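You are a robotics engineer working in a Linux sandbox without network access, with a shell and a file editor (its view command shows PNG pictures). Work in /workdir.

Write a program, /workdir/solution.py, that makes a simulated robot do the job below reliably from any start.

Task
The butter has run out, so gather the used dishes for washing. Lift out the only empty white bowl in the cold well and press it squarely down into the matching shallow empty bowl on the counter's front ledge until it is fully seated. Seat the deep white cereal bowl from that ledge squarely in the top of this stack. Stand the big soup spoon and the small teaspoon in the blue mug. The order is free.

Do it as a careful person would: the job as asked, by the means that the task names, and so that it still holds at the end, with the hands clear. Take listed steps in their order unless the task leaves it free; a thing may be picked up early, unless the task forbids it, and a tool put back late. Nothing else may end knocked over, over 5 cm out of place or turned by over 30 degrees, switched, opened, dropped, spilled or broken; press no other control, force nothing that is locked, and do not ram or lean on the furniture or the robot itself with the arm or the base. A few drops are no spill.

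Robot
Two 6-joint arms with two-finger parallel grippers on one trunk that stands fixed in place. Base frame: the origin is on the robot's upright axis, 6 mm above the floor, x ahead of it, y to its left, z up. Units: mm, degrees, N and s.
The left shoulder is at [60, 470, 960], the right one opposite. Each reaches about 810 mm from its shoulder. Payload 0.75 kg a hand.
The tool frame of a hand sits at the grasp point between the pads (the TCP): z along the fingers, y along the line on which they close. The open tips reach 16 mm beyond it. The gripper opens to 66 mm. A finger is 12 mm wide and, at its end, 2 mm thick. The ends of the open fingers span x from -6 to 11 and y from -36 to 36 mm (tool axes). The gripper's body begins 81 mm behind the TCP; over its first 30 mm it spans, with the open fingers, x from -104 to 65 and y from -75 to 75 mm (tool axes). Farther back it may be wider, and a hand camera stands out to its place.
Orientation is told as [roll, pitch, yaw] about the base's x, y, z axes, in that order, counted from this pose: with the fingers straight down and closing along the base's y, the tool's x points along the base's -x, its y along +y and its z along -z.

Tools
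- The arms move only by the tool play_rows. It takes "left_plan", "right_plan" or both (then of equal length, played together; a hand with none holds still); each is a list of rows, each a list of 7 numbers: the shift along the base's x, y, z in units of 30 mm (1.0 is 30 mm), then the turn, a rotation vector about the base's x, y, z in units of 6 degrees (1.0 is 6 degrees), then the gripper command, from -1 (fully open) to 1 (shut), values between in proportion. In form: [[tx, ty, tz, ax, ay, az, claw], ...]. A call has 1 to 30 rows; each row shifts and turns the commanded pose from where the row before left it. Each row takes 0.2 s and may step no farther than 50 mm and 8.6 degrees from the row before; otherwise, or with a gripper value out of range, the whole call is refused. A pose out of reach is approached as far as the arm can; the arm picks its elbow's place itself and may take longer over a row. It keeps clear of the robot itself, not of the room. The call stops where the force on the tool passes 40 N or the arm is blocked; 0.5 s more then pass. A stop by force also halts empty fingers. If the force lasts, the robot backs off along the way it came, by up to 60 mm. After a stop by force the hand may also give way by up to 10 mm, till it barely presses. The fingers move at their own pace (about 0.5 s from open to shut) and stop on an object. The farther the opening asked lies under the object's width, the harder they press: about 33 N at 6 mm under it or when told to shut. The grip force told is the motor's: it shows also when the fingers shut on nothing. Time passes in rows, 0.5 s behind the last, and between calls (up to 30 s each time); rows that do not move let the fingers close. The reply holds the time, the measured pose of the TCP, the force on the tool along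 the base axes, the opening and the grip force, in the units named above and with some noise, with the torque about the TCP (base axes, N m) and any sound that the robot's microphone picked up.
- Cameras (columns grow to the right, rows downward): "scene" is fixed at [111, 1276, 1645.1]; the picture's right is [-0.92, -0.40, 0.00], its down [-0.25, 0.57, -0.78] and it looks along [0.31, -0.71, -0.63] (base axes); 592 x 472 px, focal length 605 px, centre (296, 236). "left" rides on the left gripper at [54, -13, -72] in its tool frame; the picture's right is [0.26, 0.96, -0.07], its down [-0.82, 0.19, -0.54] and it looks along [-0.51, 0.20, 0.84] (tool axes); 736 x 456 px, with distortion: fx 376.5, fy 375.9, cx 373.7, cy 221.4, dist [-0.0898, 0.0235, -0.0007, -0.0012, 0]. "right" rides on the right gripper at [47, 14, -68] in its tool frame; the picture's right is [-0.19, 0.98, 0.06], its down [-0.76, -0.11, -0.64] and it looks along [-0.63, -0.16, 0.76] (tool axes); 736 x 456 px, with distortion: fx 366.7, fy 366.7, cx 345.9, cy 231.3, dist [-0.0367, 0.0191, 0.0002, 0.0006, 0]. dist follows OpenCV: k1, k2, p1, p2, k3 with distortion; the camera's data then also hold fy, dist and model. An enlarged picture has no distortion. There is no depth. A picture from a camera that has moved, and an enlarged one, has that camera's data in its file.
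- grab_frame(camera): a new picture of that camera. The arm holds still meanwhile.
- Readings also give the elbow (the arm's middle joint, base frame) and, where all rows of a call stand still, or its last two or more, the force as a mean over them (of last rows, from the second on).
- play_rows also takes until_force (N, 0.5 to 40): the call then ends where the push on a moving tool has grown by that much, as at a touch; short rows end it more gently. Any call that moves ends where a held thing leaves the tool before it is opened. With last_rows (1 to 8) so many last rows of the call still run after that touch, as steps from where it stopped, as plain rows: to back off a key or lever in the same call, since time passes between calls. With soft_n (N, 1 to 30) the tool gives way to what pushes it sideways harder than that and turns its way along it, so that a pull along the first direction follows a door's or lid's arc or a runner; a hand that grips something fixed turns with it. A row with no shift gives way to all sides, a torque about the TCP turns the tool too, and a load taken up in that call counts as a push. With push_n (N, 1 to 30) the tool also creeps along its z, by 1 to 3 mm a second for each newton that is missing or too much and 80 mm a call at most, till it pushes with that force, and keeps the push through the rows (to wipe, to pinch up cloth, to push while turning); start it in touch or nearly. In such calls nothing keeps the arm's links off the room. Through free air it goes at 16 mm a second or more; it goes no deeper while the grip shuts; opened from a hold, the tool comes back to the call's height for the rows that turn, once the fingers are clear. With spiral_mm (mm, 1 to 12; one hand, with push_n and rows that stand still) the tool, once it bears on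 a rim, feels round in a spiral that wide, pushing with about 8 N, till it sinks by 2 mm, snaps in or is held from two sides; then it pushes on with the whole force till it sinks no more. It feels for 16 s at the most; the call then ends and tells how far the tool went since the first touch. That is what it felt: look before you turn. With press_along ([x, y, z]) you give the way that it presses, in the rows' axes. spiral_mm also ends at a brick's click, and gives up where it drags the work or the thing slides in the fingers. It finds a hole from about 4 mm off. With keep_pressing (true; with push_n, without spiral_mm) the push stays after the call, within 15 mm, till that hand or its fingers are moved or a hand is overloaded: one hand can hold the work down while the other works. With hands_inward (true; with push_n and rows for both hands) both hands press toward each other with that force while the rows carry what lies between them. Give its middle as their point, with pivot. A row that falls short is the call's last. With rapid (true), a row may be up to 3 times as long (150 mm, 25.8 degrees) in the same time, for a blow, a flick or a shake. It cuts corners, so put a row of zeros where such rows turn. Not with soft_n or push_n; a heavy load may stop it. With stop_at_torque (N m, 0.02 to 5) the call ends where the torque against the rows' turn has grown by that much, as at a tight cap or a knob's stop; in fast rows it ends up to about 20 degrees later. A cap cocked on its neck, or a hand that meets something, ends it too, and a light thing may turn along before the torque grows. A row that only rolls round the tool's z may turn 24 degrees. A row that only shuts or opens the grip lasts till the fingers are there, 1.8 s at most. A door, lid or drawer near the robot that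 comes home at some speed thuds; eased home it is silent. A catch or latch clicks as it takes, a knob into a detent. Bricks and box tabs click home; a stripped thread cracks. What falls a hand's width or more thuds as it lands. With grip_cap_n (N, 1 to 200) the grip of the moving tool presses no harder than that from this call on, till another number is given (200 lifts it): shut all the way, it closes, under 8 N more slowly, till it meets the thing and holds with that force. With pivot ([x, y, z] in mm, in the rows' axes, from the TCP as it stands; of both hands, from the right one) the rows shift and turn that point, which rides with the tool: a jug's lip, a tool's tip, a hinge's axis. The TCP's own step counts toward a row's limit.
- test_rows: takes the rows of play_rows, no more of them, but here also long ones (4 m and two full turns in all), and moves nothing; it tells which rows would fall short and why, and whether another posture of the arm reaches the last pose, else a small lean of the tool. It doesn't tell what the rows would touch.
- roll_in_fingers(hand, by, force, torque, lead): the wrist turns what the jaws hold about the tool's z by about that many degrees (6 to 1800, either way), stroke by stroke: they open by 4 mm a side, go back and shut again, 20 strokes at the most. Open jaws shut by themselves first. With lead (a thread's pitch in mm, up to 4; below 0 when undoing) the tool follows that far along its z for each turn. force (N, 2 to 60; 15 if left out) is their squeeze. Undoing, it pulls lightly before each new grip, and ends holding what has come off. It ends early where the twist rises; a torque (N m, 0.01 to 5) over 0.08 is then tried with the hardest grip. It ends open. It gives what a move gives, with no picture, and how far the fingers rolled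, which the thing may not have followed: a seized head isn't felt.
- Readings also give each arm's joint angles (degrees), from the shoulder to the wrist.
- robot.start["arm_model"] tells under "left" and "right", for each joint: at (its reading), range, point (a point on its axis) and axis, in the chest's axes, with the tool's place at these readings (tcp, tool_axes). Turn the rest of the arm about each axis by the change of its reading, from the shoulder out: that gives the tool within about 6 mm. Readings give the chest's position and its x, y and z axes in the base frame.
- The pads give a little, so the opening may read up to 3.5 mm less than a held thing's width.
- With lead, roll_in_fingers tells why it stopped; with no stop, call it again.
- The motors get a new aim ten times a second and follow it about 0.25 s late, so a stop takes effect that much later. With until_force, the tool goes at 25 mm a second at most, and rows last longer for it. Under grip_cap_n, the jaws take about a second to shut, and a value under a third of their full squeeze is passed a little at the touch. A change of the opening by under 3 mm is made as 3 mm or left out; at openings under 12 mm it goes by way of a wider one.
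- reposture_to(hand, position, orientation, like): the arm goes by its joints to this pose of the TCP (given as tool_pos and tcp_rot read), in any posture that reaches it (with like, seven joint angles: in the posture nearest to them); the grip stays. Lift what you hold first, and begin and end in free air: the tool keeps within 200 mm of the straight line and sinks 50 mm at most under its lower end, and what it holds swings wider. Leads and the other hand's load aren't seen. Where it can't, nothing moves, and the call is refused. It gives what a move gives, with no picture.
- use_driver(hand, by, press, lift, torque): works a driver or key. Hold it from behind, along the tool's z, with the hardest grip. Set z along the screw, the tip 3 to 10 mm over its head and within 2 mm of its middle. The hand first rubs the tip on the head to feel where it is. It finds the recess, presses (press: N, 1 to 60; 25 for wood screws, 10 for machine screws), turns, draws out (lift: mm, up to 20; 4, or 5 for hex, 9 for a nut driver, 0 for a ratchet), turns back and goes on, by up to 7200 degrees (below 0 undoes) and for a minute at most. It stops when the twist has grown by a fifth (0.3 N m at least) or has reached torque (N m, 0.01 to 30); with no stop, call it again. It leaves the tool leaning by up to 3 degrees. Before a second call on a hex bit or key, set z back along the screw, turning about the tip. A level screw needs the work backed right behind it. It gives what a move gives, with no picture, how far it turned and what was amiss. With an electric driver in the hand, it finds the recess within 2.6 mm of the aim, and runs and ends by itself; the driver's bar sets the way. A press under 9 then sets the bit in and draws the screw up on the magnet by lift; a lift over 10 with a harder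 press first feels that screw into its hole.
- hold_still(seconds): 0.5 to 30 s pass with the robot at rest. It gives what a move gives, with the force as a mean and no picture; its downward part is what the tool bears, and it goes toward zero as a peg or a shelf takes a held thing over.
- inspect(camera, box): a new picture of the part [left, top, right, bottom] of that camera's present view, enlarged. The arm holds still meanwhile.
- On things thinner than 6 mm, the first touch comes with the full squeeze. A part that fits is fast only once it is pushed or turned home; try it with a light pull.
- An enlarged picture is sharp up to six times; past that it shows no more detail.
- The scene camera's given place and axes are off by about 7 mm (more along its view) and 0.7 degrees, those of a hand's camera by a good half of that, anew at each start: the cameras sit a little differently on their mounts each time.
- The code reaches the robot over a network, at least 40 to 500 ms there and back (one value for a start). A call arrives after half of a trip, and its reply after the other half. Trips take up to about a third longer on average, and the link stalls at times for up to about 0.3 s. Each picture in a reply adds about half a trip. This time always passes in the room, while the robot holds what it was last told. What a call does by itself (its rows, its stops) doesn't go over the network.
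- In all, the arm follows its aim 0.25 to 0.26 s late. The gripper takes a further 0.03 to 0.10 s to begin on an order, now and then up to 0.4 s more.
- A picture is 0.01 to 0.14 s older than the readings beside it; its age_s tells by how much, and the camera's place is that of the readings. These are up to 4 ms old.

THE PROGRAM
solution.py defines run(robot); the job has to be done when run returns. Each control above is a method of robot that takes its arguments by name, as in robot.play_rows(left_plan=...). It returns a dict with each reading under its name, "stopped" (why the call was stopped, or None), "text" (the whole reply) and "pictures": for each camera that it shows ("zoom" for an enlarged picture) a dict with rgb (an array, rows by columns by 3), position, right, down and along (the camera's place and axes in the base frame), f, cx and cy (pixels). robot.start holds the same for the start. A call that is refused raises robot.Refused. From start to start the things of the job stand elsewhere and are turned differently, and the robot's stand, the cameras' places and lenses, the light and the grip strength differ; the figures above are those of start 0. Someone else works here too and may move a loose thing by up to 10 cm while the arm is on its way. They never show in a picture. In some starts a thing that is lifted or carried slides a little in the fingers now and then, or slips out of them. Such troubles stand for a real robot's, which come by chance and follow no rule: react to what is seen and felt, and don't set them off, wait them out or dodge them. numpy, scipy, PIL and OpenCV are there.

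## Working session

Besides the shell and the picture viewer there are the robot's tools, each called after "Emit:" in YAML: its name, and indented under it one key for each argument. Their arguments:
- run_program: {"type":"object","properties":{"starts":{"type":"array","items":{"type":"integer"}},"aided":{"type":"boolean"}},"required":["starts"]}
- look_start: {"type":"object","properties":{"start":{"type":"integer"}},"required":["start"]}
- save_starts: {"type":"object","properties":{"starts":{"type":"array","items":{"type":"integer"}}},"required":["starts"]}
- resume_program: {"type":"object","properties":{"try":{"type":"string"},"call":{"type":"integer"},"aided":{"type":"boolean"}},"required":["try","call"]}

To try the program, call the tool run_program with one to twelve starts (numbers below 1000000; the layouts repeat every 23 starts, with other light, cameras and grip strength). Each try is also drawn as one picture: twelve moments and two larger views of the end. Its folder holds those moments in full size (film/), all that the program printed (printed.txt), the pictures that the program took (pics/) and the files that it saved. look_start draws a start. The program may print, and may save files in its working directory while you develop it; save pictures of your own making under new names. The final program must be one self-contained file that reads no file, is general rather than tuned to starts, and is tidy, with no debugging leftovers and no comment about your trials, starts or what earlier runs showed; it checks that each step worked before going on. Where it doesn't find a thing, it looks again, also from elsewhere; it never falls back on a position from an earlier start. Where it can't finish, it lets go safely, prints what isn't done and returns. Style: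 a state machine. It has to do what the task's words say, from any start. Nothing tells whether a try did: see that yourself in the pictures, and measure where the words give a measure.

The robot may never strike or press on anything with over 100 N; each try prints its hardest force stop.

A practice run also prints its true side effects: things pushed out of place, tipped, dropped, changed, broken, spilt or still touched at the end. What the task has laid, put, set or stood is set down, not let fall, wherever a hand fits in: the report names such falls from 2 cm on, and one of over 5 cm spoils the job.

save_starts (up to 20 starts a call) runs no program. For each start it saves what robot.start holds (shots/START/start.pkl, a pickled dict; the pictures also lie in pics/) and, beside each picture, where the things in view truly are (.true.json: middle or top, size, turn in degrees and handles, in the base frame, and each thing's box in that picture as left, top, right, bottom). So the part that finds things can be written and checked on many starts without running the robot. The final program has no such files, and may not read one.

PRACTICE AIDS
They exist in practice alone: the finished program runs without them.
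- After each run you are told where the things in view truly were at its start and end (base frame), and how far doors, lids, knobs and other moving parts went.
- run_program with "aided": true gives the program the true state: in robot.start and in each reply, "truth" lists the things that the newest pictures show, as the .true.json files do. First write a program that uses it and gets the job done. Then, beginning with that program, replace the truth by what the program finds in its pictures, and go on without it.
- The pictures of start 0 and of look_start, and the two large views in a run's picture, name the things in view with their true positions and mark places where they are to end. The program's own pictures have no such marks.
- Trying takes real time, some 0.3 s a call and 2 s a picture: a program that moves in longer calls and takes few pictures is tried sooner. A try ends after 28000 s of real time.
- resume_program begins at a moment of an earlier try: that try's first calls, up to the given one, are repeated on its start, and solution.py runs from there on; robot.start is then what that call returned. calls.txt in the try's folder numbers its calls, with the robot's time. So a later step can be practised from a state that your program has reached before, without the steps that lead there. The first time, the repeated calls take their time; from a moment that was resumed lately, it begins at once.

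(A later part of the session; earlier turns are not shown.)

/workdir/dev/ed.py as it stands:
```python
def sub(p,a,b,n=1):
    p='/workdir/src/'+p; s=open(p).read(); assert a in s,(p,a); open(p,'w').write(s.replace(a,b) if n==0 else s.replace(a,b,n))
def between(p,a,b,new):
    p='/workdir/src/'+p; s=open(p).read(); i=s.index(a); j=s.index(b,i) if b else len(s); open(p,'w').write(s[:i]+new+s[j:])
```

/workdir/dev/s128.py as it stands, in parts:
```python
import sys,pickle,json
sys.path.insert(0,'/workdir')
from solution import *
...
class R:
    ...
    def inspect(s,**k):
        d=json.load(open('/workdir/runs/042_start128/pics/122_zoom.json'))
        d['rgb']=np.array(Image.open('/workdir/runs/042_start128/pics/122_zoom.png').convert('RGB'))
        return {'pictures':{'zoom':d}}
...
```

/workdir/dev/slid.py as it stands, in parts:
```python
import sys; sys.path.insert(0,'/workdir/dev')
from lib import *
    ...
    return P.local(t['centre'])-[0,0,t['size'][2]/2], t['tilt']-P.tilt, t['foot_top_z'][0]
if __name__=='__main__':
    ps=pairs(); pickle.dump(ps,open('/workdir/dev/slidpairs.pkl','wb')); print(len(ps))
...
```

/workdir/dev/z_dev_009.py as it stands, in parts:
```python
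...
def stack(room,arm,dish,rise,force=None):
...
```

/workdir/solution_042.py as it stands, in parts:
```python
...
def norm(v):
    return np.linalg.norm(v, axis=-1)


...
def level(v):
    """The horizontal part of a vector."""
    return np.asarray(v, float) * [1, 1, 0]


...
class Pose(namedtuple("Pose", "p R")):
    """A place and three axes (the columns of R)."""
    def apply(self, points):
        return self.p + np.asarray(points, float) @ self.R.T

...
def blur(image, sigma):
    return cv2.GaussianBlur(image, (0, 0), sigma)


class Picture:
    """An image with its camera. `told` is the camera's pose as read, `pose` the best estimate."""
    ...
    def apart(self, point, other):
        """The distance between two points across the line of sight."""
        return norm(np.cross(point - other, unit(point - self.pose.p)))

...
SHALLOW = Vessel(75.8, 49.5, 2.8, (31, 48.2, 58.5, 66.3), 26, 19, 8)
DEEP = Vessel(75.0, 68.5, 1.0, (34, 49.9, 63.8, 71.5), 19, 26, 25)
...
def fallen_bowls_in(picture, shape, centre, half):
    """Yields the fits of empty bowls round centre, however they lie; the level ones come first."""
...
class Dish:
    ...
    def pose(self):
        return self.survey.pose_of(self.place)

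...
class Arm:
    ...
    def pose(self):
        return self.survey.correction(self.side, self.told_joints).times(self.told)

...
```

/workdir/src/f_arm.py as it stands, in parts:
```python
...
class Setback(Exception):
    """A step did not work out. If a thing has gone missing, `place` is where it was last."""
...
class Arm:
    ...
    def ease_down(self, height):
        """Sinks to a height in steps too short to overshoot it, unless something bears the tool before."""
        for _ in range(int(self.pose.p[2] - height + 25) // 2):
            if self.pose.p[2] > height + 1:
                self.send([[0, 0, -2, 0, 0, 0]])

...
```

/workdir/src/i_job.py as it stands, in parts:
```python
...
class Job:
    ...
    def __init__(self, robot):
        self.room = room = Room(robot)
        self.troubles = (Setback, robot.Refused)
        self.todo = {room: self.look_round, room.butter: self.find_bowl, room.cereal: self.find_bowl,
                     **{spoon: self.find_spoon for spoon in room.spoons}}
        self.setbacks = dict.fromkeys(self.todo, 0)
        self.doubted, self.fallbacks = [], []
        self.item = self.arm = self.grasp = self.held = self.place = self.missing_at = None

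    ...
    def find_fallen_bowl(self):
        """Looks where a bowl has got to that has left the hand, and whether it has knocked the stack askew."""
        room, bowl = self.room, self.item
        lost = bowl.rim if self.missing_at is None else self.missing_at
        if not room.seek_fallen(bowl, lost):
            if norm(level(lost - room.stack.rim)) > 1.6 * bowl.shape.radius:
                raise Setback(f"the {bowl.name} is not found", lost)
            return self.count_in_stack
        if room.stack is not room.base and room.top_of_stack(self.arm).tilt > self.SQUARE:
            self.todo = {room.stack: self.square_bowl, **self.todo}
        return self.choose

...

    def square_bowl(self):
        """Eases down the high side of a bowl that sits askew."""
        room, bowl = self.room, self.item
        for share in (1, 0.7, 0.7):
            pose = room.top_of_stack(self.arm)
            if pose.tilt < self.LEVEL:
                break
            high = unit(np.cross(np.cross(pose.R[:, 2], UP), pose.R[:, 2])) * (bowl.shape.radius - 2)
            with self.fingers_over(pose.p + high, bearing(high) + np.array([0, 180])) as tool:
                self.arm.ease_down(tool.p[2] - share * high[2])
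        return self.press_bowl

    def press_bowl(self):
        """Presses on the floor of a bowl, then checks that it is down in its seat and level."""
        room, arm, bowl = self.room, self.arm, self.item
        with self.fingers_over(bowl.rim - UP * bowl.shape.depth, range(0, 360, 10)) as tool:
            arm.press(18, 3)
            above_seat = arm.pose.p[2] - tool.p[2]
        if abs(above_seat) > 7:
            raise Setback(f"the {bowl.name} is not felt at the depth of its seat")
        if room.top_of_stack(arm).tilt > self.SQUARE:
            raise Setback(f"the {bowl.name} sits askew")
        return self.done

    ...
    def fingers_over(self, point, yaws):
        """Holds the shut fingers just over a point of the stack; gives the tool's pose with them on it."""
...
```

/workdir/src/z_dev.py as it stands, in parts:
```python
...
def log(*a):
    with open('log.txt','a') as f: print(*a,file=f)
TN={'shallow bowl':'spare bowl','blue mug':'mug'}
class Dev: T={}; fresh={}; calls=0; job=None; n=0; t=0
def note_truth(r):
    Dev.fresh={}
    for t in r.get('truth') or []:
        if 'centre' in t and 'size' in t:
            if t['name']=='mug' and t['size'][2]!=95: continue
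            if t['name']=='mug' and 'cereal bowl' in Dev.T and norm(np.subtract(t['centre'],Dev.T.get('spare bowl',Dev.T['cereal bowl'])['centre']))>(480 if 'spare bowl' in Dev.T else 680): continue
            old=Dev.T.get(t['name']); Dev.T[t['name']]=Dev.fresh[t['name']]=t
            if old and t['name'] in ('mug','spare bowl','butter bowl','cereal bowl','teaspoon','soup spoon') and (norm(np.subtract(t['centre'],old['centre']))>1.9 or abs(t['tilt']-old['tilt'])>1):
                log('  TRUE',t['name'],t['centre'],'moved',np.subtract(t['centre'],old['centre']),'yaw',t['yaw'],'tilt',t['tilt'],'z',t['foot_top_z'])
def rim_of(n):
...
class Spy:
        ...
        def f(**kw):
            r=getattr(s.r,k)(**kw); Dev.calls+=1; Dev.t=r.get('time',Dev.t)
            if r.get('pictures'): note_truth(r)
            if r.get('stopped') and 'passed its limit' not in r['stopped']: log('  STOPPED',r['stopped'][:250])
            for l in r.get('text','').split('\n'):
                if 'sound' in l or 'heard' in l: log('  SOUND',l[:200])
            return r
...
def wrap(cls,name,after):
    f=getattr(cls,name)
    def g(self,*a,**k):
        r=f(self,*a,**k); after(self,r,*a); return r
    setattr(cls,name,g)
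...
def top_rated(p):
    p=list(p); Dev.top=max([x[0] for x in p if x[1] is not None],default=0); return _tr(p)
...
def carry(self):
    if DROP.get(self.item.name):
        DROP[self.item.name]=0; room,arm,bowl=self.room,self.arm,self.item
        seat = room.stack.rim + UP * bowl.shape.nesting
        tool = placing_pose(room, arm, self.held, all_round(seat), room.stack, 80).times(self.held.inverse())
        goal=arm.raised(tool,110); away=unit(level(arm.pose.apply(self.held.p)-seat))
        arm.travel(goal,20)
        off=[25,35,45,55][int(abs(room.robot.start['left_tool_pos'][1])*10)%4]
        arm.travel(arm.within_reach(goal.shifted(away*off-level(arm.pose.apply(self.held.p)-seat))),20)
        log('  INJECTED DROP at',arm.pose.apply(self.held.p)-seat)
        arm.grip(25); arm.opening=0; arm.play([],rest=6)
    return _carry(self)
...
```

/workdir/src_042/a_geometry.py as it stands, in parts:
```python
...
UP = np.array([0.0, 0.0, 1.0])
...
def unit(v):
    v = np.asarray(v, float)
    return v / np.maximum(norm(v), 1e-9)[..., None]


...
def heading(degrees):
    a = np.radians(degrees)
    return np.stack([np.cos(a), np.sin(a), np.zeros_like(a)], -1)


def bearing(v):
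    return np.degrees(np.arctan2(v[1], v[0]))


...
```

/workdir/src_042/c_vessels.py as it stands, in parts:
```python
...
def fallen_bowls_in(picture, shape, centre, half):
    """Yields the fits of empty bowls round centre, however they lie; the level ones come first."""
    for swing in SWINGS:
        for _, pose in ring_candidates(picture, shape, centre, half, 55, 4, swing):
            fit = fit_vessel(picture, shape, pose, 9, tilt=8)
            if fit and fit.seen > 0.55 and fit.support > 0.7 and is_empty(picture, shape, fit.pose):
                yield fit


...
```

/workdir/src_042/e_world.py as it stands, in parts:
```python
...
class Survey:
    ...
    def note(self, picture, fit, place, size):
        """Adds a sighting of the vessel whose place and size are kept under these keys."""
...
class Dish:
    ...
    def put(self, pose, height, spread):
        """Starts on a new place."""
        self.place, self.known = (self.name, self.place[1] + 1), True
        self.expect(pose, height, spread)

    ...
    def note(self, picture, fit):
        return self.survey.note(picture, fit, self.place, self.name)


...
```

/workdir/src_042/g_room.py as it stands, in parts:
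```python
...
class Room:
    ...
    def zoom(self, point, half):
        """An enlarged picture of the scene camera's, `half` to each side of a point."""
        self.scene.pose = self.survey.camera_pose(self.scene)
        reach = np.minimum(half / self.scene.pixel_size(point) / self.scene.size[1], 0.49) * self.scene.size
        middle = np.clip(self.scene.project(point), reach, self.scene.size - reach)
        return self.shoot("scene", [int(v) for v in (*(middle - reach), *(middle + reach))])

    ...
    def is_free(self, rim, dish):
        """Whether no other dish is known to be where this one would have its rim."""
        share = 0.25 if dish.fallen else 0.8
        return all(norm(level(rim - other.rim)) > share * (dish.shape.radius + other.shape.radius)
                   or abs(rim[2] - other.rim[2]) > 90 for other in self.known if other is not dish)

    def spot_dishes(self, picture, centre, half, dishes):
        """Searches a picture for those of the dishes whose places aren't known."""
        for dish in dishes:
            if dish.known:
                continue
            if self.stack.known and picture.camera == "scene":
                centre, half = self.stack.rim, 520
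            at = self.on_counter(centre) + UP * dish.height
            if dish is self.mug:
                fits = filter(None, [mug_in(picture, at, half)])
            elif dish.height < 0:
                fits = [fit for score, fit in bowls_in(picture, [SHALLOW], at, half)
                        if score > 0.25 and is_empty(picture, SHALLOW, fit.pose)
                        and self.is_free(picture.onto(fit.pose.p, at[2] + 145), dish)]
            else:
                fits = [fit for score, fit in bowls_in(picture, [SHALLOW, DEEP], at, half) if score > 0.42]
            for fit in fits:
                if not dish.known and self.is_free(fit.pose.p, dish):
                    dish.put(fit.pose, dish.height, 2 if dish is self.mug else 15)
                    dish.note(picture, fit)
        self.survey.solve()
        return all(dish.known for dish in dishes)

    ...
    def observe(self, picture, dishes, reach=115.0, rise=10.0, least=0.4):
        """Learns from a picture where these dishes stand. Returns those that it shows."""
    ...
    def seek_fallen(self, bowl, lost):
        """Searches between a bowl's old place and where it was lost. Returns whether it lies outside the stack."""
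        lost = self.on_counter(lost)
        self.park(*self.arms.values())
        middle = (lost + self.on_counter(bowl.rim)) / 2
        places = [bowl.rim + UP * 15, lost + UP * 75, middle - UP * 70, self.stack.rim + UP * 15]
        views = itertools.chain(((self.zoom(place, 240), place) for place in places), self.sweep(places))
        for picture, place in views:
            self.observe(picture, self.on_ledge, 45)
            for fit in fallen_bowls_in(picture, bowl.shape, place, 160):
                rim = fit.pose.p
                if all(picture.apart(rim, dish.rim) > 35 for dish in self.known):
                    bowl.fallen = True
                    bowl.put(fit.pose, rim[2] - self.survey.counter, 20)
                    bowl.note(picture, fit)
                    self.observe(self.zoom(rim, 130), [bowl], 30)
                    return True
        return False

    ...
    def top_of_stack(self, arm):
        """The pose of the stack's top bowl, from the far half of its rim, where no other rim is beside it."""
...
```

```bash
cd /workdir && cat > dev/fallen2.py <<'E'
import sys,pickle,glob,re,os
sys.path.insert(0,'/workdir')
from solution_042 import *
from multiprocessing import Pool
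np.set_printoptions(precision=0,suppress=True)
def load(f):
    d=pickle.load(open(f,'rb')); p=Picture.__new__(Picture); p.__dict__.update(d['pic'])
    p.pose=Pose(*p.pose); p.told=Pose(*p.told); p.tool=p.tool and Pose(*p.tool); p.rgb=p.rgb.astype(np.float32)
    p.tone=np.sqrt(p.rgb+4); p.soft=blur(p.tone,.7); p.free=p.free.astype(np.float32)
    return d,p
def one(f):
    d,p=load(f); n=d['item']; sh=DEEP if n.startswith('cer') else SHALLOW; t=d['T'][n]
    base=d['T']['spare bowl']; z=base['foot_top_z'][0]+75
    ray=p.pose.R@np.array([*((p.size/2-p.middle)/p.focal),1]); c=p.pose.p+ray*(z-p.pose.p[2])/ray[2]
    out={}
    for fit in fallen_bowls_in(p,sh,c,160):
        mid=fit.pose.apply([0,0,-sh.height/2]); ap=p.apart(mid,np.array(t['centre']))
        kn=min(p.apart(fit.pose.p,r) for r in d['rims'].values())
        good=ap<14 and abs(fit.pose.tilt-t['tilt'])<5
        key='TRUE' if good else ('known' if kn<35 else 'GHOST')
        e=(round(fit.support,2),round(fit.seen,2),round(ap),round(kn),round(fit.pose.tilt))
        out[key]=max(out.get(key,e),e)
    return f"{f[5:22]} {n[:4]} off {norm(level(np.subtract(t['centre'],base['centre']))):.0f} tilt {t['tilt']} "+' '.join(f"{k} {' '.join(str(x) for x in v)};" for k,v in sorted(out.items()))
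if __name__=='__main__':
    with Pool(2) as P:
        for r in P.imap(one,sorted(glob.glob(sys.argv[1]))): print(r,flush=True)
E
OMP_NUM_THREADS=1 timeout 570 python dev/fallen2.py 'runs/04*/k*fallen*_s.pkl'
```

```text
040_start90/k094_ cere off 137 tilt 8 TRUE 0.96 1.0 2 142 9; known 0.82 1.0 137 8 8;
040_start90/k095_ cere off 137 tilt 8 TRUE 0.99 1.0 2 0 9; known 0.89 0.6 137 8 7;
040_start90/k096_ cere off 137 tilt 8 TRUE 1.0 0.58 1 1 9;
040_start91/k122_ cere off 134 tilt 13 GHOST 0.71 1.0 25 129 19; TRUE 0.95 1.0 3 133 13;
040_start91/k123_ cere off 134 tilt 13 TRUE 0.95 1.0 3 0 13; known 0.81 0.75 124 4 1;
040_start91/k124_ cere off 134 tilt 13 TRUE 0.95 0.67 4 0 13; known 0.82 1.0 123 4 1;
040_start93/k077_ cere off 119 tilt 34 GHOST 0.92 1.0 2 68 27; known 0.75 1.0 58 4 7;
040_start93/k078_ cere off 119 tilt 34 TRUE 0.92 1.0 3 0 33;
040_start93/k079_ cere off 119 tilt 34 TRUE 0.93 0.77 3 0 33;
040_start97/k079_ cere off 128 tilt 23 TRUE 0.96 1.0 3 138 24; known 0.78 1.0 130 7 2;
040_start97/k080_ cere off 128 tilt 23 TRUE 0.99 1.0 3 0 24; known 0.7 0.62 127 3 5;
040_start97/k081_ cere off 128 tilt 23 TRUE 1.0 0.62 3 0 24;
040_start98/k085_ cere off 137 tilt 7 TRUE 0.79 1.0 4 99 7;
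040_start98/k086_ cere off 137 tilt 7 TRUE 0.78 1.0 4 0 7; known 0.89 0.6 106 2 2;
040_start98/k087_ cere off 137 tilt 7 TRUE 0.8 1.0 4 0 7; known 0.72 1.0 106 2 2;
040_start99/k102_ cere off 126 tilt 22 TRUE 0.98 1.0 4 138 22;
040_start99/k103_ cere off 126 tilt 22 TRUE 0.86 1.0 4 0 22;
040_start99/k104_ cere off 126 tilt 22 TRUE 0.94 0.64 4 0 22;
041_start91/k039_ butt off 176 tilt 0 known 0.85 1.0 217 1 3;
041_start91/k040_ butt off 176 tilt 0 
041_start93/k040_ butt off 296 tilt 0 
041_start93/k041_ butt off 296 tilt 0 
041_start93/k074_ butt off 123 tilt 26 TRUE 0.86 1.0 3 109 27;
041_start93/k075_ butt off 123 tilt 26 TRUE 0.92 1.0 3 110 27; known 0.78 1.0 101 5 0;
041_start93/k076_ butt off 123 tilt 26 TRUE 0.92 1.0 2 3 26; known 0.79 0.65 126 8 5;
041_start96/k041_ butt off 240 tilt 0 
041_start96/k042_ butt off 240 tilt 0 
041_start97/k040_ butt off 187 tilt 0 known 1.0 1.0 232 14 0;
041_start97/k041_ butt off 187 tilt 0 
041_start98/k040_ butt off 181 tilt 0 known 1.0 1.0 189 4 0;
041_start98/k041_ butt off 181 tilt 0 
041_start99/k042_ butt off 185 tilt 0 
041_start99/k043_ butt off 185 tilt 0 
044_start101/k096 cere off 233 tilt 0 GHOST 0.92 1.0 4 232 6; TRUE 1.0 1.0 2 233 1; known 0.87 1.0 228 1 0;
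044_start101/k097 cere off 233 tilt 0 TRUE 1.0 1.0 3 0 1;
044_start101/k098 cere off 233 tilt 0 known 0.75 1.0 229 1 0;
044_start101/k117 cere off 0 tilt 0 TRUE 0.95 1.0 3 12 1; known 0.83 1.0 3 3 14;
044_start101/k118 cere off 0 tilt 0 TRUE 0.91 1.0 3 0 1; known 0.8 1.0 3 10 14;
044_start101/k119 cere off 0 tilt 0 TRUE 0.91 1.0 4 0 1; known 0.8 1.0 4 10 14;
044_start101/k120 cere off 0 tilt 0 TRUE 0.92 1.0 4 0 1; known 0.77 1.0 3 10 15;
044_start105/k096 cere off 3 tilt 5 TRUE 0.8 1.0 6 16 5;
044_start105/k097 cere off 3 tilt 5 TRUE 0.86 1.0 6 17 5;
044_start105/k098 cere off 3 tilt 5 TRUE 0.89 1.0 6 17 6;
044_start105/k099 cere off 3 tilt 5 TRUE 0.83 1.0 6 16 5;
044_start110/k102 cere off 0 tilt 0 
044_start110/k103 cere off 0 tilt 0 TRUE 0.78 1.0 2 1 2; known 0.75 1.0 5 9 7;
044_start110/k104 cere off 0 tilt 0 
044_start110/k105 cere off 0 tilt 0 TRUE 0.87 1.0 3 1 1; known 0.72 1.0 19 16 9;
044_start128/k130 cere off 3 tilt 9 TRUE 0.87 1.0 5 22 9;
044_start128/k131 cere off 3 tilt 9 TRUE 0.87 1.0 5 22 9;
044_start128/k132 cere off 3 tilt 9 TRUE 0.88 1.0 5 22 9;
044_start128/k133 cere off 3 tilt 9 TRUE 0.84 1.0 5 22 9;
044_start59/k077_ cere off 20 tilt 27 GHOST 0.72 1.0 7 43 21; TRUE 0.81 1.0 8 35 27;
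044_start59/k078_ cere off 20 tilt 27 TRUE 0.81 1.0 8 9 27;
044_start59/k079_ cere off 20 tilt 27 TRUE 0.83 1.0 8 9 27;
044_start59/k086_ cere off 20 tilt 27 TRUE 0.85 1.0 8 9 27; known 0.72 1.0 7 2 21;
044_start59/k088_ cere off 20 tilt 27 TRUE 0.82 1.0 8 9 27; known 0.71 1.0 8 0 20;
044_start59/k089_ cere off 20 tilt 27 TRUE 0.84 1.0 8 8 26; known 0.8 1.0 6 5 21;
044_start59/k145_ cere off 20 tilt 27 GHOST 0.71 1.0 9 129 21; TRUE 0.85 1.0 8 122 28;
044_start59/k146_ cere off 20 tilt 27 TRUE 0.8 1.0 8 0 27;
044_start59/k147_ cere off 20 tilt 27 
044_start59/k172_ cere off 3 tilt 4 GHOST 0.74 1.0 26 132 16; TRUE 0.76 1.0 8 114 4;
044_start59/k173_ cere off 3 tilt 4 TRUE 0.71 1.0 8 0 4;
044_start59/k174_ cere off 3 tilt 4 
044_start82/k039_ butt off 205 tilt 0 
044_start82/k040_ butt off 205 tilt 0 
044_start82/k117_ cere off 1 tilt 0 
044_start82/k118_ cere off 1 tilt 0 TRUE 0.78 1.0 8 4 3;
044_start82/k119_ cere off 1 tilt 0 TRUE 0.73 1.0 8 4 3; known 0.72 1.0 10 9 7;
044_start82/k120_ cere off 1 tilt 0 TRUE 0.75 1.0 8 4 3;
```

```bash
cd /workdir && python - <<'E'
import sys; sys.path.insert(0,'/workdir/dev')
from ed import *
sub('g_room.py','''            for fit in fallen_bowls_in(picture, bowl.shape, place, 160):
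                rim = fit.pose.p
                if all(picture.apart(rim, dish.rim) > 35 for dish in self.known):
                    bowl.fallen = True
                    bowl.put(fit.pose, rim[2] - self.survey.counter, 20)
                    bowl.note(picture, fit)
                    self.observe(self.zoom(rim, 130), [bowl], 30)
                    return True
''','''            taken = [self.stack.rim + UP * bowl.shape.nesting, *(dish.rim for dish in self.known)]
            fit = top_rated((fit.support, fit) for fit in fallen_bowls_in(picture, bowl.shape, place, 160)
                            if all(picture.apart(fit.pose.p, rim) > 35 for rim in taken))
            if fit:
                bowl.fallen = True
                bowl.put(fit.pose, fit.pose.p[2] - self.survey.counter, 20)
                bowl.note(picture, fit)
                self.observe(self.zoom(fit.pose.p, 130), [bowl], 30)
                return True
''')
sub('c_vessels.py','"""Yields the fits of empty bowls round centre, however they lie; the level ones come first."""','"""Yields the fits of empty bowls round centre, however they lie."""')
sub('g_room.py','''            for fit in fits:
                if not dish.known and self.is_free(fit.pose.p, dish):
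''','''            for fit in fits:
                strayed = self.counter and norm(fit.pose.p - dish.rim) > 300
                if not dish.known and not strayed and self.is_free(fit.pose.p, dish):
''')
sub('i_job.py','''                raise Setback(f"the {bowl.name} is not found", lost)
            return self.count_in_stack
''','''                raise Setback(f"the {bowl.name} is not found", lost)
            self.jolted = room.stack is not room.base
            return self.count_in_stack
''')
sub('i_job.py','''        self.doubted, self.fallbacks = [], []
''','''        self.doubted, self.fallbacks, self.jolted = [], [], False
''')
between('i_job.py','    def square_bowl(self):','    def press_bowl','''    def square_bowl(self):
        """Eases down the high side of a bowl that sits askew."""
        room, bowl = self.room, self.item
        for share in (1, 0.7, 0.7):
            pose = room.top_of_stack(self.arm)
            if pose.tilt < self.LEVEL:
                break
            high = unit(np.cross(np.cross(pose.R[:, 2], UP), pose.R[:, 2])) * (bowl.shape.radius - 2)
            self.push_rim(pose.p, high, share * high[2])
        return self.rock_bowl if self.jolted else self.press_bowl

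    def rock_bowl(self):
        """Rocks a bowl that has fallen into the stack, which settles the one that it has hit."""
        self.jolted = False
        for way in heading(np.array([0, 180, 90, 270])):
            self.push_rim(self.item.rim, way * (self.item.shape.radius - 2), 2)
        return self.square_bowl

    def push_rim(self, middle, spoke, by):
        with self.fingers_over(middle + spoke, bearing(spoke) + np.array([0, 180])) as tool:
            self.arm.ease_down(tool.p[2] - by)

''')
sub('z_dev.py','off=[25,35,45,55]','off=[38,42,46,50]')
open('/workdir/src/z_dev.py','a').write('''wrap(Job,'push_rim',lambda s,r,m,sp,by: (log('  push',round(bearing(sp)),round(by,1),'rim est',s.item.rim),s.room.robot.inspect(camera='scene',box=[0,0,591,471])))
''')
E
grep -n "def top_rated" -A4 src/a_geometry.py; grep -n "def apart" -A4 src/b_pictures.py; ./build.sh
```

```text
33:def top_rated(pairs):
34-    """Of pairs of a rating and a thing, the thing with the highest rating, or None."""
35-    return max(pairs, key=lambda pair: pair[0], default=(0, None))[1]
36-
37-
92:    def apart(self, point, other):
93-        """The distance between two points across the line of sight."""
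94-        return norm(np.cross(point - other, unit(point - self.pose.p)))
95-
96-    def onto(self, points, z):
2268 solution.py
```

Emit:
run_program:
  starts: [128,59,105,3,7,17]
  aided: true

```text
start 128: the program ran to its end; ended at 337 s after 197 calls; force stops 2, the hardest at 40 N; side effects: none; picture: runs/045_start128/film.png
truly, at the start (base frame, mm): butter bowl middle [656.0, 171.0, 784.0], turned -85.0 degrees; spare bowl top [442.0, 135.0, 899.0], turned -86.0 degrees; cereal bowl middle [439.0, 309.0, 927.0], turned 28.0 degrees; butter bowl top [656.0, 171.0, 765.0], turned -85.0 degrees; soup spoon middle [348.0, -107.0, 902.0], turned 179.0 degrees; teaspoon middle [527.0, -257.0, 900.0], turned 94.0 degrees; spare bowl middle [442.0, 135.0, 918.0], turned -86.0 degrees; mug middle [502.0, -82.0, 941.0], turned 180.0 degrees; fridge switch middle [274.0, -82.0, 786.0], turned to 10.0 degrees (shut -10.0, open 10.0); fridge thermostat middle [268.0, -167.0, 783.0], turned to -25.0 degrees (shut -75.0, open 75.0); cold well thermostat middle [262.0, 353.0, 783.0], turned to -25.0 degrees (shut -75.0, open 75.0); cooling switch middle [268.0, 438.0, 786.0], turned to 10.0 degrees (shut -10.0, open 10.0); foil lid middle [602.0, -19.0, 821.0], its own corners [[574.0, -23.0, 822.0], [612.0, -47.0, 830.0], [630.0, -14.0, 819.0], [593.0, 8.0, 813.0]], 100% lying open
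truly, at the end (base frame, mm): butter bowl middle [443.0, 133.0, 926.0], turned -127.0 degrees; spare bowl top [443.0, 133.0, 899.0], turned -87.0 degrees; cereal bowl middle [443.0, 133.0, 942.0], turned 42.0 degrees; butter bowl top [443.0, 133.0, 908.0], turned -127.0 degrees; soup spoon middle [348.0, -107.0, 902.0], turned 179.0 degrees; teaspoon middle [527.0, -257.0, 900.0], turned 94.0 degrees; kitchen scale tare button middle [527.0, -507.0, 912.0], slid to -0.0 (shut 0.0, open 2.0); cold well thermostat middle [262.0, 353.0, 783.0], turned to -25.0 degrees (shut -75.0, open 75.0); kitchen scale middle [629.0, -507.0, 902.0], turned -122.0 degrees; spare bowl middle [443.0, 133.0, 918.0], turned -87.0 degrees; side plate middle [394.0, 840.0, 934.0], turned -94.0 degrees; side plate middle [394.0, 840.0, 928.0], turned -99.0 degrees
truly, parts that move: fridge switch turns from -10 (shut) to 10 (open) degrees: 10 at the start, 10 to 10 on the way, 10 at the end; fridge thermostat turns from -75 (shut) to 75 (open) degrees: -25 at the start, -25 to -25 on the way, -25 at the end; cold well thermostat turns from -75 (shut) to 75 (open) degrees: -25 at the start, -25 to -25 on the way, -25 at the end; cooling switch turns from -10 (shut) to 10 (open) degrees: 10 at the start, 10 to 10 on the way, 10 at the end; kitchen scale tare button slides from 0 (shut) to 2 (open) mm: -0 at the start, -0 to -0 on the way, -0 at the end
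Setback: the left hand has lost its hold
All done.

start 59: the program ran to its end; ended at 266 s after 155 calls; force stops 0; side effects: none; picture: runs/045_start59/film.png
truly, at the start (base frame, mm): butter bowl middle [656.0, 171.0, 784.0], turned -85.0 degrees; spare bowl top [442.0, 135.0, 899.0], turned -86.0 degrees; cereal bowl middle [439.0, 309.0, 927.0], turned 28.0 degrees; butter bowl top [656.0, 171.0, 765.0], turned -85.0 degrees; soup spoon middle [348.0, -107.0, 902.0], turned 179.0 degrees; mug top [520.0, -82.0, 900.0], turned 180.0 degrees; teaspoon middle [527.0, -257.0, 900.0], turned 94.0 degrees; side plate middle [394.0, 840.0, 934.0], turned -94.0 degrees; side plate middle [394.0, 840.0, 928.0], turned -99.0 degrees; side plate middle [394.0, 840.0, 922.0], turned -87.0 degrees; side plate middle [394.0, 840.0, 915.0], turned -87.0 degrees; side plate middle [394.0, 840.0, 909.0], turned -93.0 degrees; side plate middle [394.0, 840.0, 903.0], turned -107.0 degrees; mug middle [502.0, -82.0, 941.0], turned 180.0 degrees; spare bowl middle [442.0, 135.0, 918.0], turned -86.0 degrees; fridge thermostat middle [268.0, -167.0, 783.0], turned to -25.0 degrees (shut -75.0, open 75.0)
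truly, at the end (base frame, mm): butter bowl middle [441.0, 133.0, 927.0], turned -124.0 degrees; spare bowl top [441.0, 133.0, 899.0], turned -84.0 degrees; cereal bowl middle [442.0, 133.0, 942.0], turned -6.0 degrees; butter bowl top [441.0, 133.0, 908.0], turned -124.0 degrees; soup spoon middle [348.0, -107.0, 902.0], turned 179.0 degrees; mug top [520.0, -82.0, 900.0], turned 180.0 degrees; teaspoon middle [527.0, -257.0, 900.0], turned 94.0 degrees; kitchen scale tare button middle [527.0, -507.0, 912.0], slid to -0.0 (shut 0.0, open 2.0); kitchen scale middle [629.0, -507.0, 902.0], turned -122.0 degrees; spare bowl middle [441.0, 133.0, 918.0], turned -84.0 degrees; side plate middle [394.0, 840.0, 934.0], turned -94.0 degrees; side plate middle [394.0, 840.0, 928.0], turned -99.0 degrees
truly, parts that move: fridge thermostat turns from -75 (shut) to 75 (open) degrees: -25 at the start, -25 to -25 on the way, -25 at the end; kitchen scale tare button slides from 0 (shut) to 2 (open) mm: -0 at the start, -0 to -0 on the way, -0 at the end; plate cupboard drawer slides from 0 (shut) to 475 (open) mm: 0 at the start, 0 to 0 on the way, 0 at the end
Setback: the left hand has lost its hold
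All done.

start 105: the program ran to its end; ended at 258 s after 158 calls; force stops 0; side effects: none; picture: runs/045_start105/film.png
truly, at the start (base frame, mm): butter bowl middle [656.0, 171.0, 784.0], turned -85.0 degrees; spare bowl top [442.0, 135.0, 899.0], turned -86.0 degrees; cereal bowl middle [439.0, 309.0, 927.0], turned 28.0 degrees; butter bowl top [656.0, 171.0, 765.0], turned -85.0 degrees; soup spoon middle [348.0, -107.0, 902.0], turned 179.0 degrees; teaspoon middle [527.0, -257.0, 900.0], turned 94.0 degrees; spare bowl middle [442.0, 135.0, 918.0], turned -86.0 degrees; mug middle [502.0, -82.0, 941.0], turned 180.0 degrees; fridge switch middle [274.0, -82.0, 786.0], turned to 10.0 degrees (shut -10.0, open 10.0); fridge thermostat middle [268.0, -167.0, 783.0], turned to -25.0 degrees (shut -75.0, open 75.0); cold well thermostat middle [262.0, 353.0, 783.0], turned to -25.0 degrees (shut -75.0, open 75.0); cooling switch middle [268.0, 438.0, 786.0], turned to 10.0 degrees (shut -10.0, open 10.0); foil lid middle [602.0, -19.0, 821.0], its own corners [[574.0, -23.0, 822.0], [612.0, -47.0, 830.0], [630.0, -14.0, 819.0], [593.0, 8.0, 813.0]], 100% lying open
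truly, at the end (base frame, mm): butter bowl middle [444.0, 134.0, 927.0], turned -128.0 degrees; spare bowl top [444.0, 133.0, 899.0], turned -88.0 degrees; cereal bowl middle [445.0, 134.0, 942.0], turned -47.0 degrees; butter bowl top [444.0, 134.0, 908.0], turned -128.0 degrees; soup spoon middle [348.0, -107.0, 902.0], turned 179.0 degrees; mug top [520.0, -82.0, 900.0], turned 180.0 degrees; teaspoon middle [527.0, -257.0, 900.0], turned 94.0 degrees; kitchen scale tare button middle [527.0, -507.0, 912.0], slid to -0.0 (shut 0.0, open 2.0); kitchen scale middle [629.0, -507.0, 902.0], turned -122.0 degrees; spare bowl middle [444.0, 133.0, 918.0], turned -88.0 degrees
truly, parts that move: fridge switch turns from -10 (shut) to 10 (open) degrees: 10 at the start, 10 to 10 on the way, 10 at the end; fridge thermostat turns from -75 (shut) to 75 (open) degrees: -25 at the start, -25 to -25 on the way, -25 at the end; cold well thermostat turns from -75 (shut) to 75 (open) degrees: -25 at the start, -25 to -25 on the way, -25 at the end; cooling switch turns from -10 (shut) to 10 (open) degrees: 10 at the start, 10 to 10 on the way, 10 at the end; kitchen scale tare button slides from 0 (shut) to 2 (open) mm: -0 at the start, -0 to -0 on the way, -0 at the end; canopy light switch turns from -10 (shut) to 10 (open) degrees: 10 at the start, 10 to 10 on the way, 10 at the end
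Setback: the left hand has lost its hold
All done.

start 3: the program ran to its end; ended at 332 s after 215 calls; force stops 0; side effects: none; picture: runs/045_start3/film.png
truly, at the start (base frame, mm): butter bowl middle [616.0, 367.0, 781.0], turned -91.0 degrees; spare bowl top [364.0, 311.0, 896.0], turned 88.0 degrees; cereal bowl middle [436.0, 526.0, 924.0], turned 100.0 degrees; butter bowl top [616.0, 367.0, 762.0], turned -91.0 degrees; soup spoon middle [331.0, -108.0, 900.0], turned 135.0 degrees; mug top [459.0, 137.0, 897.0], turned -104.0 degrees; teaspoon middle [331.0, 143.0, 897.0], turned -155.0 degrees; spare bowl middle [364.0, 311.0, 915.0], turned 88.0 degrees; mug middle [455.0, 119.0, 938.0], turned -104.0 degrees; glass cupboard drawer middle [476.0, -500.0, 770.0], slid to 0.0 (shut 0.0, open 475.0); kitchen scale tare button middle [664.0, -440.0, 909.0], slid to -0.0 (shut 0.0, open 2.0); mug middle [605.0, -716.0, 938.0], turned -108.0 degrees
truly, at the end (base frame, mm): butter bowl middle [369.0, 313.0, 924.0], turned -82.0 degrees; spare bowl top [368.0, 313.0, 896.0], turned 98.0 degrees; cereal bowl middle [368.0, 313.0, 940.0], turned 12.0 degrees; butter bowl top [369.0, 313.0, 905.0], turned -82.0 degrees; soup spoon middle [331.0, -108.0, 900.0], turned 135.0 degrees; teaspoon middle [331.0, 143.0, 897.0], turned -155.0 degrees; spare bowl middle [368.0, 313.0, 915.0], turned 98.0 degrees; glass cupboard drawer middle [476.0, -500.0, 770.0], slid to 0.0 (shut 0.0, open 475.0); mug middle [455.0, 119.0, 938.0], turned -104.0 degrees; kitchen scale tare button middle [664.0, -440.0, 909.0], slid to -0.0 (shut 0.0, open 2.0); mug middle [605.0, -716.0, 938.0], turned -108.0 degrees
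truly, parts that move: glass cupboard drawer slides from 0 (shut) to 475 (open) mm: 0 at the start, 0 to 0 on the way, 0 at the end; kitchen scale tare button slides from 0 (shut) to 2 (open) mm: -0 at the start, -0 to -0 on the way, -0 at the end; fridge thermostat turns from -75 (shut) to 75 (open) degrees: -25 at the start, -25 to -25 on the way, -25 at the end; fridge switch turns from -10 (shut) to 10 (open) degrees: 10 at the start, 10 to 10 on the way, 10 at the end
Setback: the left hand has lost its hold
All done.

start 7: the program ran to its end; ended at 375 s after 199 calls; force stops 2, the hardest at 40 N; side effects: none; picture: runs/045_start7/film.png
truly, at the start (base frame, mm): butter bowl middle [617.0, -295.0, 798.0], turned -94.0 degrees; spare bowl top [460.0, -340.0, 913.0], turned -15.0 degrees; cereal bowl middle [455.0, -135.0, 941.0], turned -128.0 degrees; butter bowl top [617.0, -295.0, 779.0], turned -94.0 degrees; soup spoon middle [256.0, -448.0, 917.0], turned 93.0 degrees; teaspoon middle [352.0, -819.0, 914.0], turned 141.0 degrees; mug middle [418.0, -534.0, 955.0], turned -74.0 degrees; side plate middle [443.0, 364.0, 948.0], turned -156.0 degrees; side plate middle [444.0, 364.0, 942.0], turned -161.0 degrees; side plate middle [443.0, 364.0, 936.0], turned -150.0 degrees; side plate middle [444.0, 364.0, 930.0], turned -149.0 degrees; spare bowl middle [460.0, -340.0, 932.0], turned -15.0 degrees; side plate middle [444.0, 364.0, 924.0], turned -155.0 degrees; side plate middle [443.0, 364.0, 917.0], turned -169.0 degrees; fridge thermostat middle [216.0, -611.0, 797.0], turned to -25.0 degrees (shut -75.0, open 75.0); foil lid middle [561.0, -489.0, 835.0], its own corners [[532.0, -491.0, 837.0], [568.0, -518.0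, 844.0], [589.0, -487.0, 833.0], [554.0, -462.0, 827.0]], 100% lying open
truly, at the end (base frame, mm): butter bowl middle [459.0, -337.0, 941.0], turned 82.0 degrees; spare bowl top [459.0, -337.0, 913.0], turned -18.0 degrees; cereal bowl middle [460.0, -337.0, 956.0], turned 41.0 degrees; butter bowl top [459.0, -337.0, 922.0], turned 82.0 degrees; soup spoon middle [256.0, -448.0, 917.0], turned 93.0 degrees; teaspoon middle [352.0, -819.0, 914.0], turned 141.0 degrees; mug middle [418.0, -534.0, 955.0], turned -74.0 degrees; side plate middle [443.0, 364.0, 948.0], turned -156.0 degrees; side plate middle [444.0, 364.0, 942.0], turned -161.0 degrees; side plate middle [443.0, 364.0, 936.0], turned -150.0 degrees; side plate middle [444.0, 364.0, 930.0], turned -149.0 degrees; side plate middle [444.0, 364.0, 924.0], turned -155.0 degrees; side plate middle [443.0, 364.0, 917.0], turned -169.0 degrees; spare bowl middle [459.0, -337.0, 932.0], turned -18.0 degrees; foil lid middle [561.0, -489.0, 835.0], its own corners [[532.0, -491.0, 837.0], [568.0, -518.0, 844.0], [589.0, -486.0, 833.0], [554.0, -462.0, 827.0]], 100% lying open; foil lid middle [583.0, -448.0, 839.0], its own corners [[559.0, -447.0, 824.0], [573.0, -465.0, 863.0], [608.0, -449.0, 854.0], [592.0, -432.0, 817.0]], 64% lying open
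truly, parts that move: fridge thermostat turns from -75 (shut) to 75 (open) degrees: -25 at the start, -25 to -25 on the way, -25 at the end; plate cupboard drawer slides from 0 (shut) to 475 (open) mm: 0 at the start, 0 to 0 on the way, 0 at the end
Setback: the right hand has lost its hold
All done.

start 17: the program ran to its end; ended at 283 s after 178 calls; force stops 1, the hardest at 40 N; side effects: none; picture: runs/045_start17/film.png
truly, at the start (base frame, mm): butter bowl middle [663.0, 396.0, 794.0], turned -96.0 degrees; spare bowl top [416.0, 372.0, 909.0], turned -9.0 degrees; cereal bowl middle [477.0, 547.0, 937.0], turned 137.0 degrees; butter bowl top [663.0, 396.0, 775.0], turned -96.0 degrees; soup spoon middle [335.0, -31.0, 912.0], turned 78.0 degrees; mug top [477.0, 128.0, 910.0], turned -5.0 degrees; teaspoon middle [335.0, 184.0, 910.0], turned -75.0 degrees; spare bowl middle [416.0, 372.0, 928.0], turned -9.0 degrees; kitchen scale tare button middle [557.0, -423.0, 922.0], slid to -0.0 (shut 0.0, open 2.0); mug middle [495.0, 126.0, 950.0], turned -5.0 degrees; mug middle [567.0, -686.0, 950.0], turned -113.0 degrees; glass cupboard drawer middle [455.0, -461.0, 783.0], slid to 0.0 (shut 0.0, open 475.0); kitchen scale middle [606.0, -333.0, 912.0], turned -61.0 degrees; cold well thermostat middle [282.0, 594.0, 793.0], turned to -25.0 degrees (shut -75.0, open 75.0)
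truly, at the end (base frame, mm): butter bowl middle [411.0, 377.0, 936.0], turned -72.0 degrees; spare bowl top [411.0, 377.0, 909.0], turned -12.0 degrees; cereal bowl middle [411.0, 377.0, 952.0], turned 100.0 degrees; butter bowl top [411.0, 377.0, 917.0], turned -72.0 degrees; soup spoon middle [335.0, -31.0, 912.0], turned 78.0 degrees; teaspoon middle [335.0, 184.0, 910.0], turned -75.0 degrees; spare bowl middle [411.0, 377.0, 928.0], turned -12.0 degrees; kitchen scale tare button middle [557.0, -423.0, 922.0], slid to -0.0 (shut 0.0, open 2.0); mug middle [567.0, -686.0, 950.0], turned -113.0 degrees; glass cupboard drawer middle [455.0, -461.0, 783.0], slid to 0.0 (shut 0.0, open 475.0); kitchen scale middle [606.0, -333.0, 912.0], turned -61.0 degrees; mug middle [495.0, 126.0, 950.0], turned -5.0 degrees
truly, parts that move: kitchen scale tare button slides from 0 (shut) to 2 (open) mm: -0 at the start, -0 to -0 on the way, -0 at the end; glass cupboard drawer slides from 0 (shut) to 475 (open) mm: 0 at the start, 0 to 0 on the way, 0 at the end; cold well thermostat turns from -75 (shut) to 75 (open) degrees: -25 at the start, -25 to -25 on the way, -25 at the end
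Setback: the left hand has lost its hold
All done.
```

```bash
cd /workdir && cat > dev/drop.sh <<'E'
#!/bin/bash
for d in "$@"; do echo "=== $d"; sed -n '/INJECTED/,$p' /workdir/runs/$d/log.txt | grep -e INJECTED -e "TRUE butter" -e "TRUE cereal" -e "  FALLEN [TF]" -e "top tilt" -e eased -e "  push" -e pressed -e SETBACK -e "STATE rock" -e "STATE take" | sed -E "s/TRUE (.)[a-z]* bowl .* tilt ([0-9]+) z.*/\1\2/; s/\{.*//; s/rim est .* ([0-9.]+) *\]/z\1/; s/ +/ /g" | tr '\n' ';'; echo; done
E
chmod +x dev/drop.sh; dev/drop.sh 045_start{128,59,105,3,7,17}
```

```text
=== 045_start128

=== 045_start59
 INJECTED DROP at [-0.3 46.4 97.6]; b1; c1; FALLEN False [451.2 305.9 961.6] 0.0 ; top tilt [ 1.3 -0.3] true 1;STATE rock_bowl cereal bowl call 90 t 179.9 cpu 45; eased 0.1 [ 2.3 -0.9 7.7]; push 0 2 z976.2; eased 0.7 [ 10.8 -12.8 4.5]; push 180 2 z976.2; eased -0.3 [ 5.6 -4. 6.3]; push 90 2 z976.2; eased 0.5 [ 5.2 -3.1 9.7]; push -90 2 z976.2; top tilt [ 0.1 -1.1] true 0; pressed 18 at 0.1; top tilt [ 0. -0.8] true 0;
=== 045_start105
 INJECTED DROP at [ 3.4 43.1 103.7]; b2; c2; FALLEN False [456.6 401.8 963. ] 0.0 ; top tilt [-0.7 -1.3] true 2;STATE rock_bowl cereal bowl call 90 t 173.6 cpu 46; eased -0.2 [ 5.1 -2.9 10.9]; push 0 2 z977.9; eased 0.4 [ 5.1 -4.9 8.9]; push 180 2 z977.9; eased 1.0 [ 14.8 -10.1 2.7]; push 90 2 z977.9; eased 0.7 [ 3.7 -3.6 9.1]; push -90 2 z977.9; top tilt [-0.4 -0.4] true 1; pressed 18 at -0.2; top tilt [-0.3 -0.2] true 1;
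=== 045_start3
 INJECTED DROP at [ 18. 46.4 108.6]; b10; c3; FALLEN False [434.2 528.1 961.8] 0.0 ; top tilt [0. 0.3] true 3;STATE rock_bowl cereal bowl call 107 t 200.7 cpu 46; eased -0.0 [ 3.3 -0.8 9.3]; push 0 2 z976.7; c8; eased 0.1 [ 1.4 -1.4 10.4]; push 180 2 z976.7; b6; c6; eased 0.0 [2.6 0.2 7.4]; push 90 2 z976.7; eased 0.9 [ 0.8 -1.7 9.4]; push -90 2 z976.7; b2; c2; top tilt [-2.9 -1.3] true 2; eased 0.8 [ 2.8 -1.4 7.9]; push 25 4.1 z976.8; top tilt [-2.3 -1.3] true 2; eased -0.4 [ 2.3 -1. 7. ]; push 29 2.4 z977.1; top tilt [-1.8 -1.2] true 1; eased -0.3 [ 1.6 -0.7 6.1]; push 34 2.0 z977.4; pressed 18 at 0.4; top tilt [-2. -1.1] true 1;
=== 045_start7
 INJECTED DROP at [ -4.2 49.4 109.1]; b7; c7; FALLEN False [ 447.4 -135. 979.5] 0.0 ; top tilt [-1.5 5.1] true 7; eased 0.5 [4.4 1.8 8.8]; push -73 6.8 z993.9; b2; c2; top tilt [ 0.8 -0.2] true 2;STATE rock_bowl cereal bowl call 134 t 279.9 cpu 47; eased -0.3 [23.3 7.8 5.8]; push 0 2 z994.6; eased 0.7 [3.8 1.1 7.3]; push 180 2 z994.6; eased -0.4 [18.7 9.3 4.3]; push 90 2 z994.6; eased 0.1 [12.2 1.5 10.4]; push -90 2 z994.6; top tilt [-0.7 -1.6] true 0; pressed 18 at 0.3; top tilt [-0.8 -1.5] true 0;
=== 045_start17
 INJECTED DROP at [ 3.3 50.8 112.6]; b0; c0; FALLEN False [462.3 603.5 975. ] 0.0 ; top tilt [-0.7 0.5] true 0;STATE rock_bowl cereal bowl call 109 t 197.2 cpu 45; eased 0.8 [18.9 -3.5 19.8]; push 0 2 z989.1; eased 0.9 [ 4.3 1. 16.3]; push 180 2 z989.1; eased 0.4 [ 9. 1.7 18.7]; push 90 2 z989.1; eased 0.3 [ 9.1 -6.2 17.5]; push -90 2 z989.1; top tilt [-0.8 0.5] true 0; pressed 18 at 2.1; top tilt [-0.8 0.8] true 0;
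```

```bash
cd /workdir && sed -i "s#/INJECTED/,#/STATE carry_bowl cereal/,#" dev/drop.sh; dev/drop.sh 045_start128; sed -i 's/off=\[38,42,46,50\]/off=[52,56,60,64]/' src/z_dev.py; ./build.sh
```

```text
=== 045_start128
 c1; b0; c0; top tilt [ 1.3 -0.5] true 0; pressed 18 at 0.4; top tilt [ 0.9 -0.3] true 0;
2268 solution.py
```

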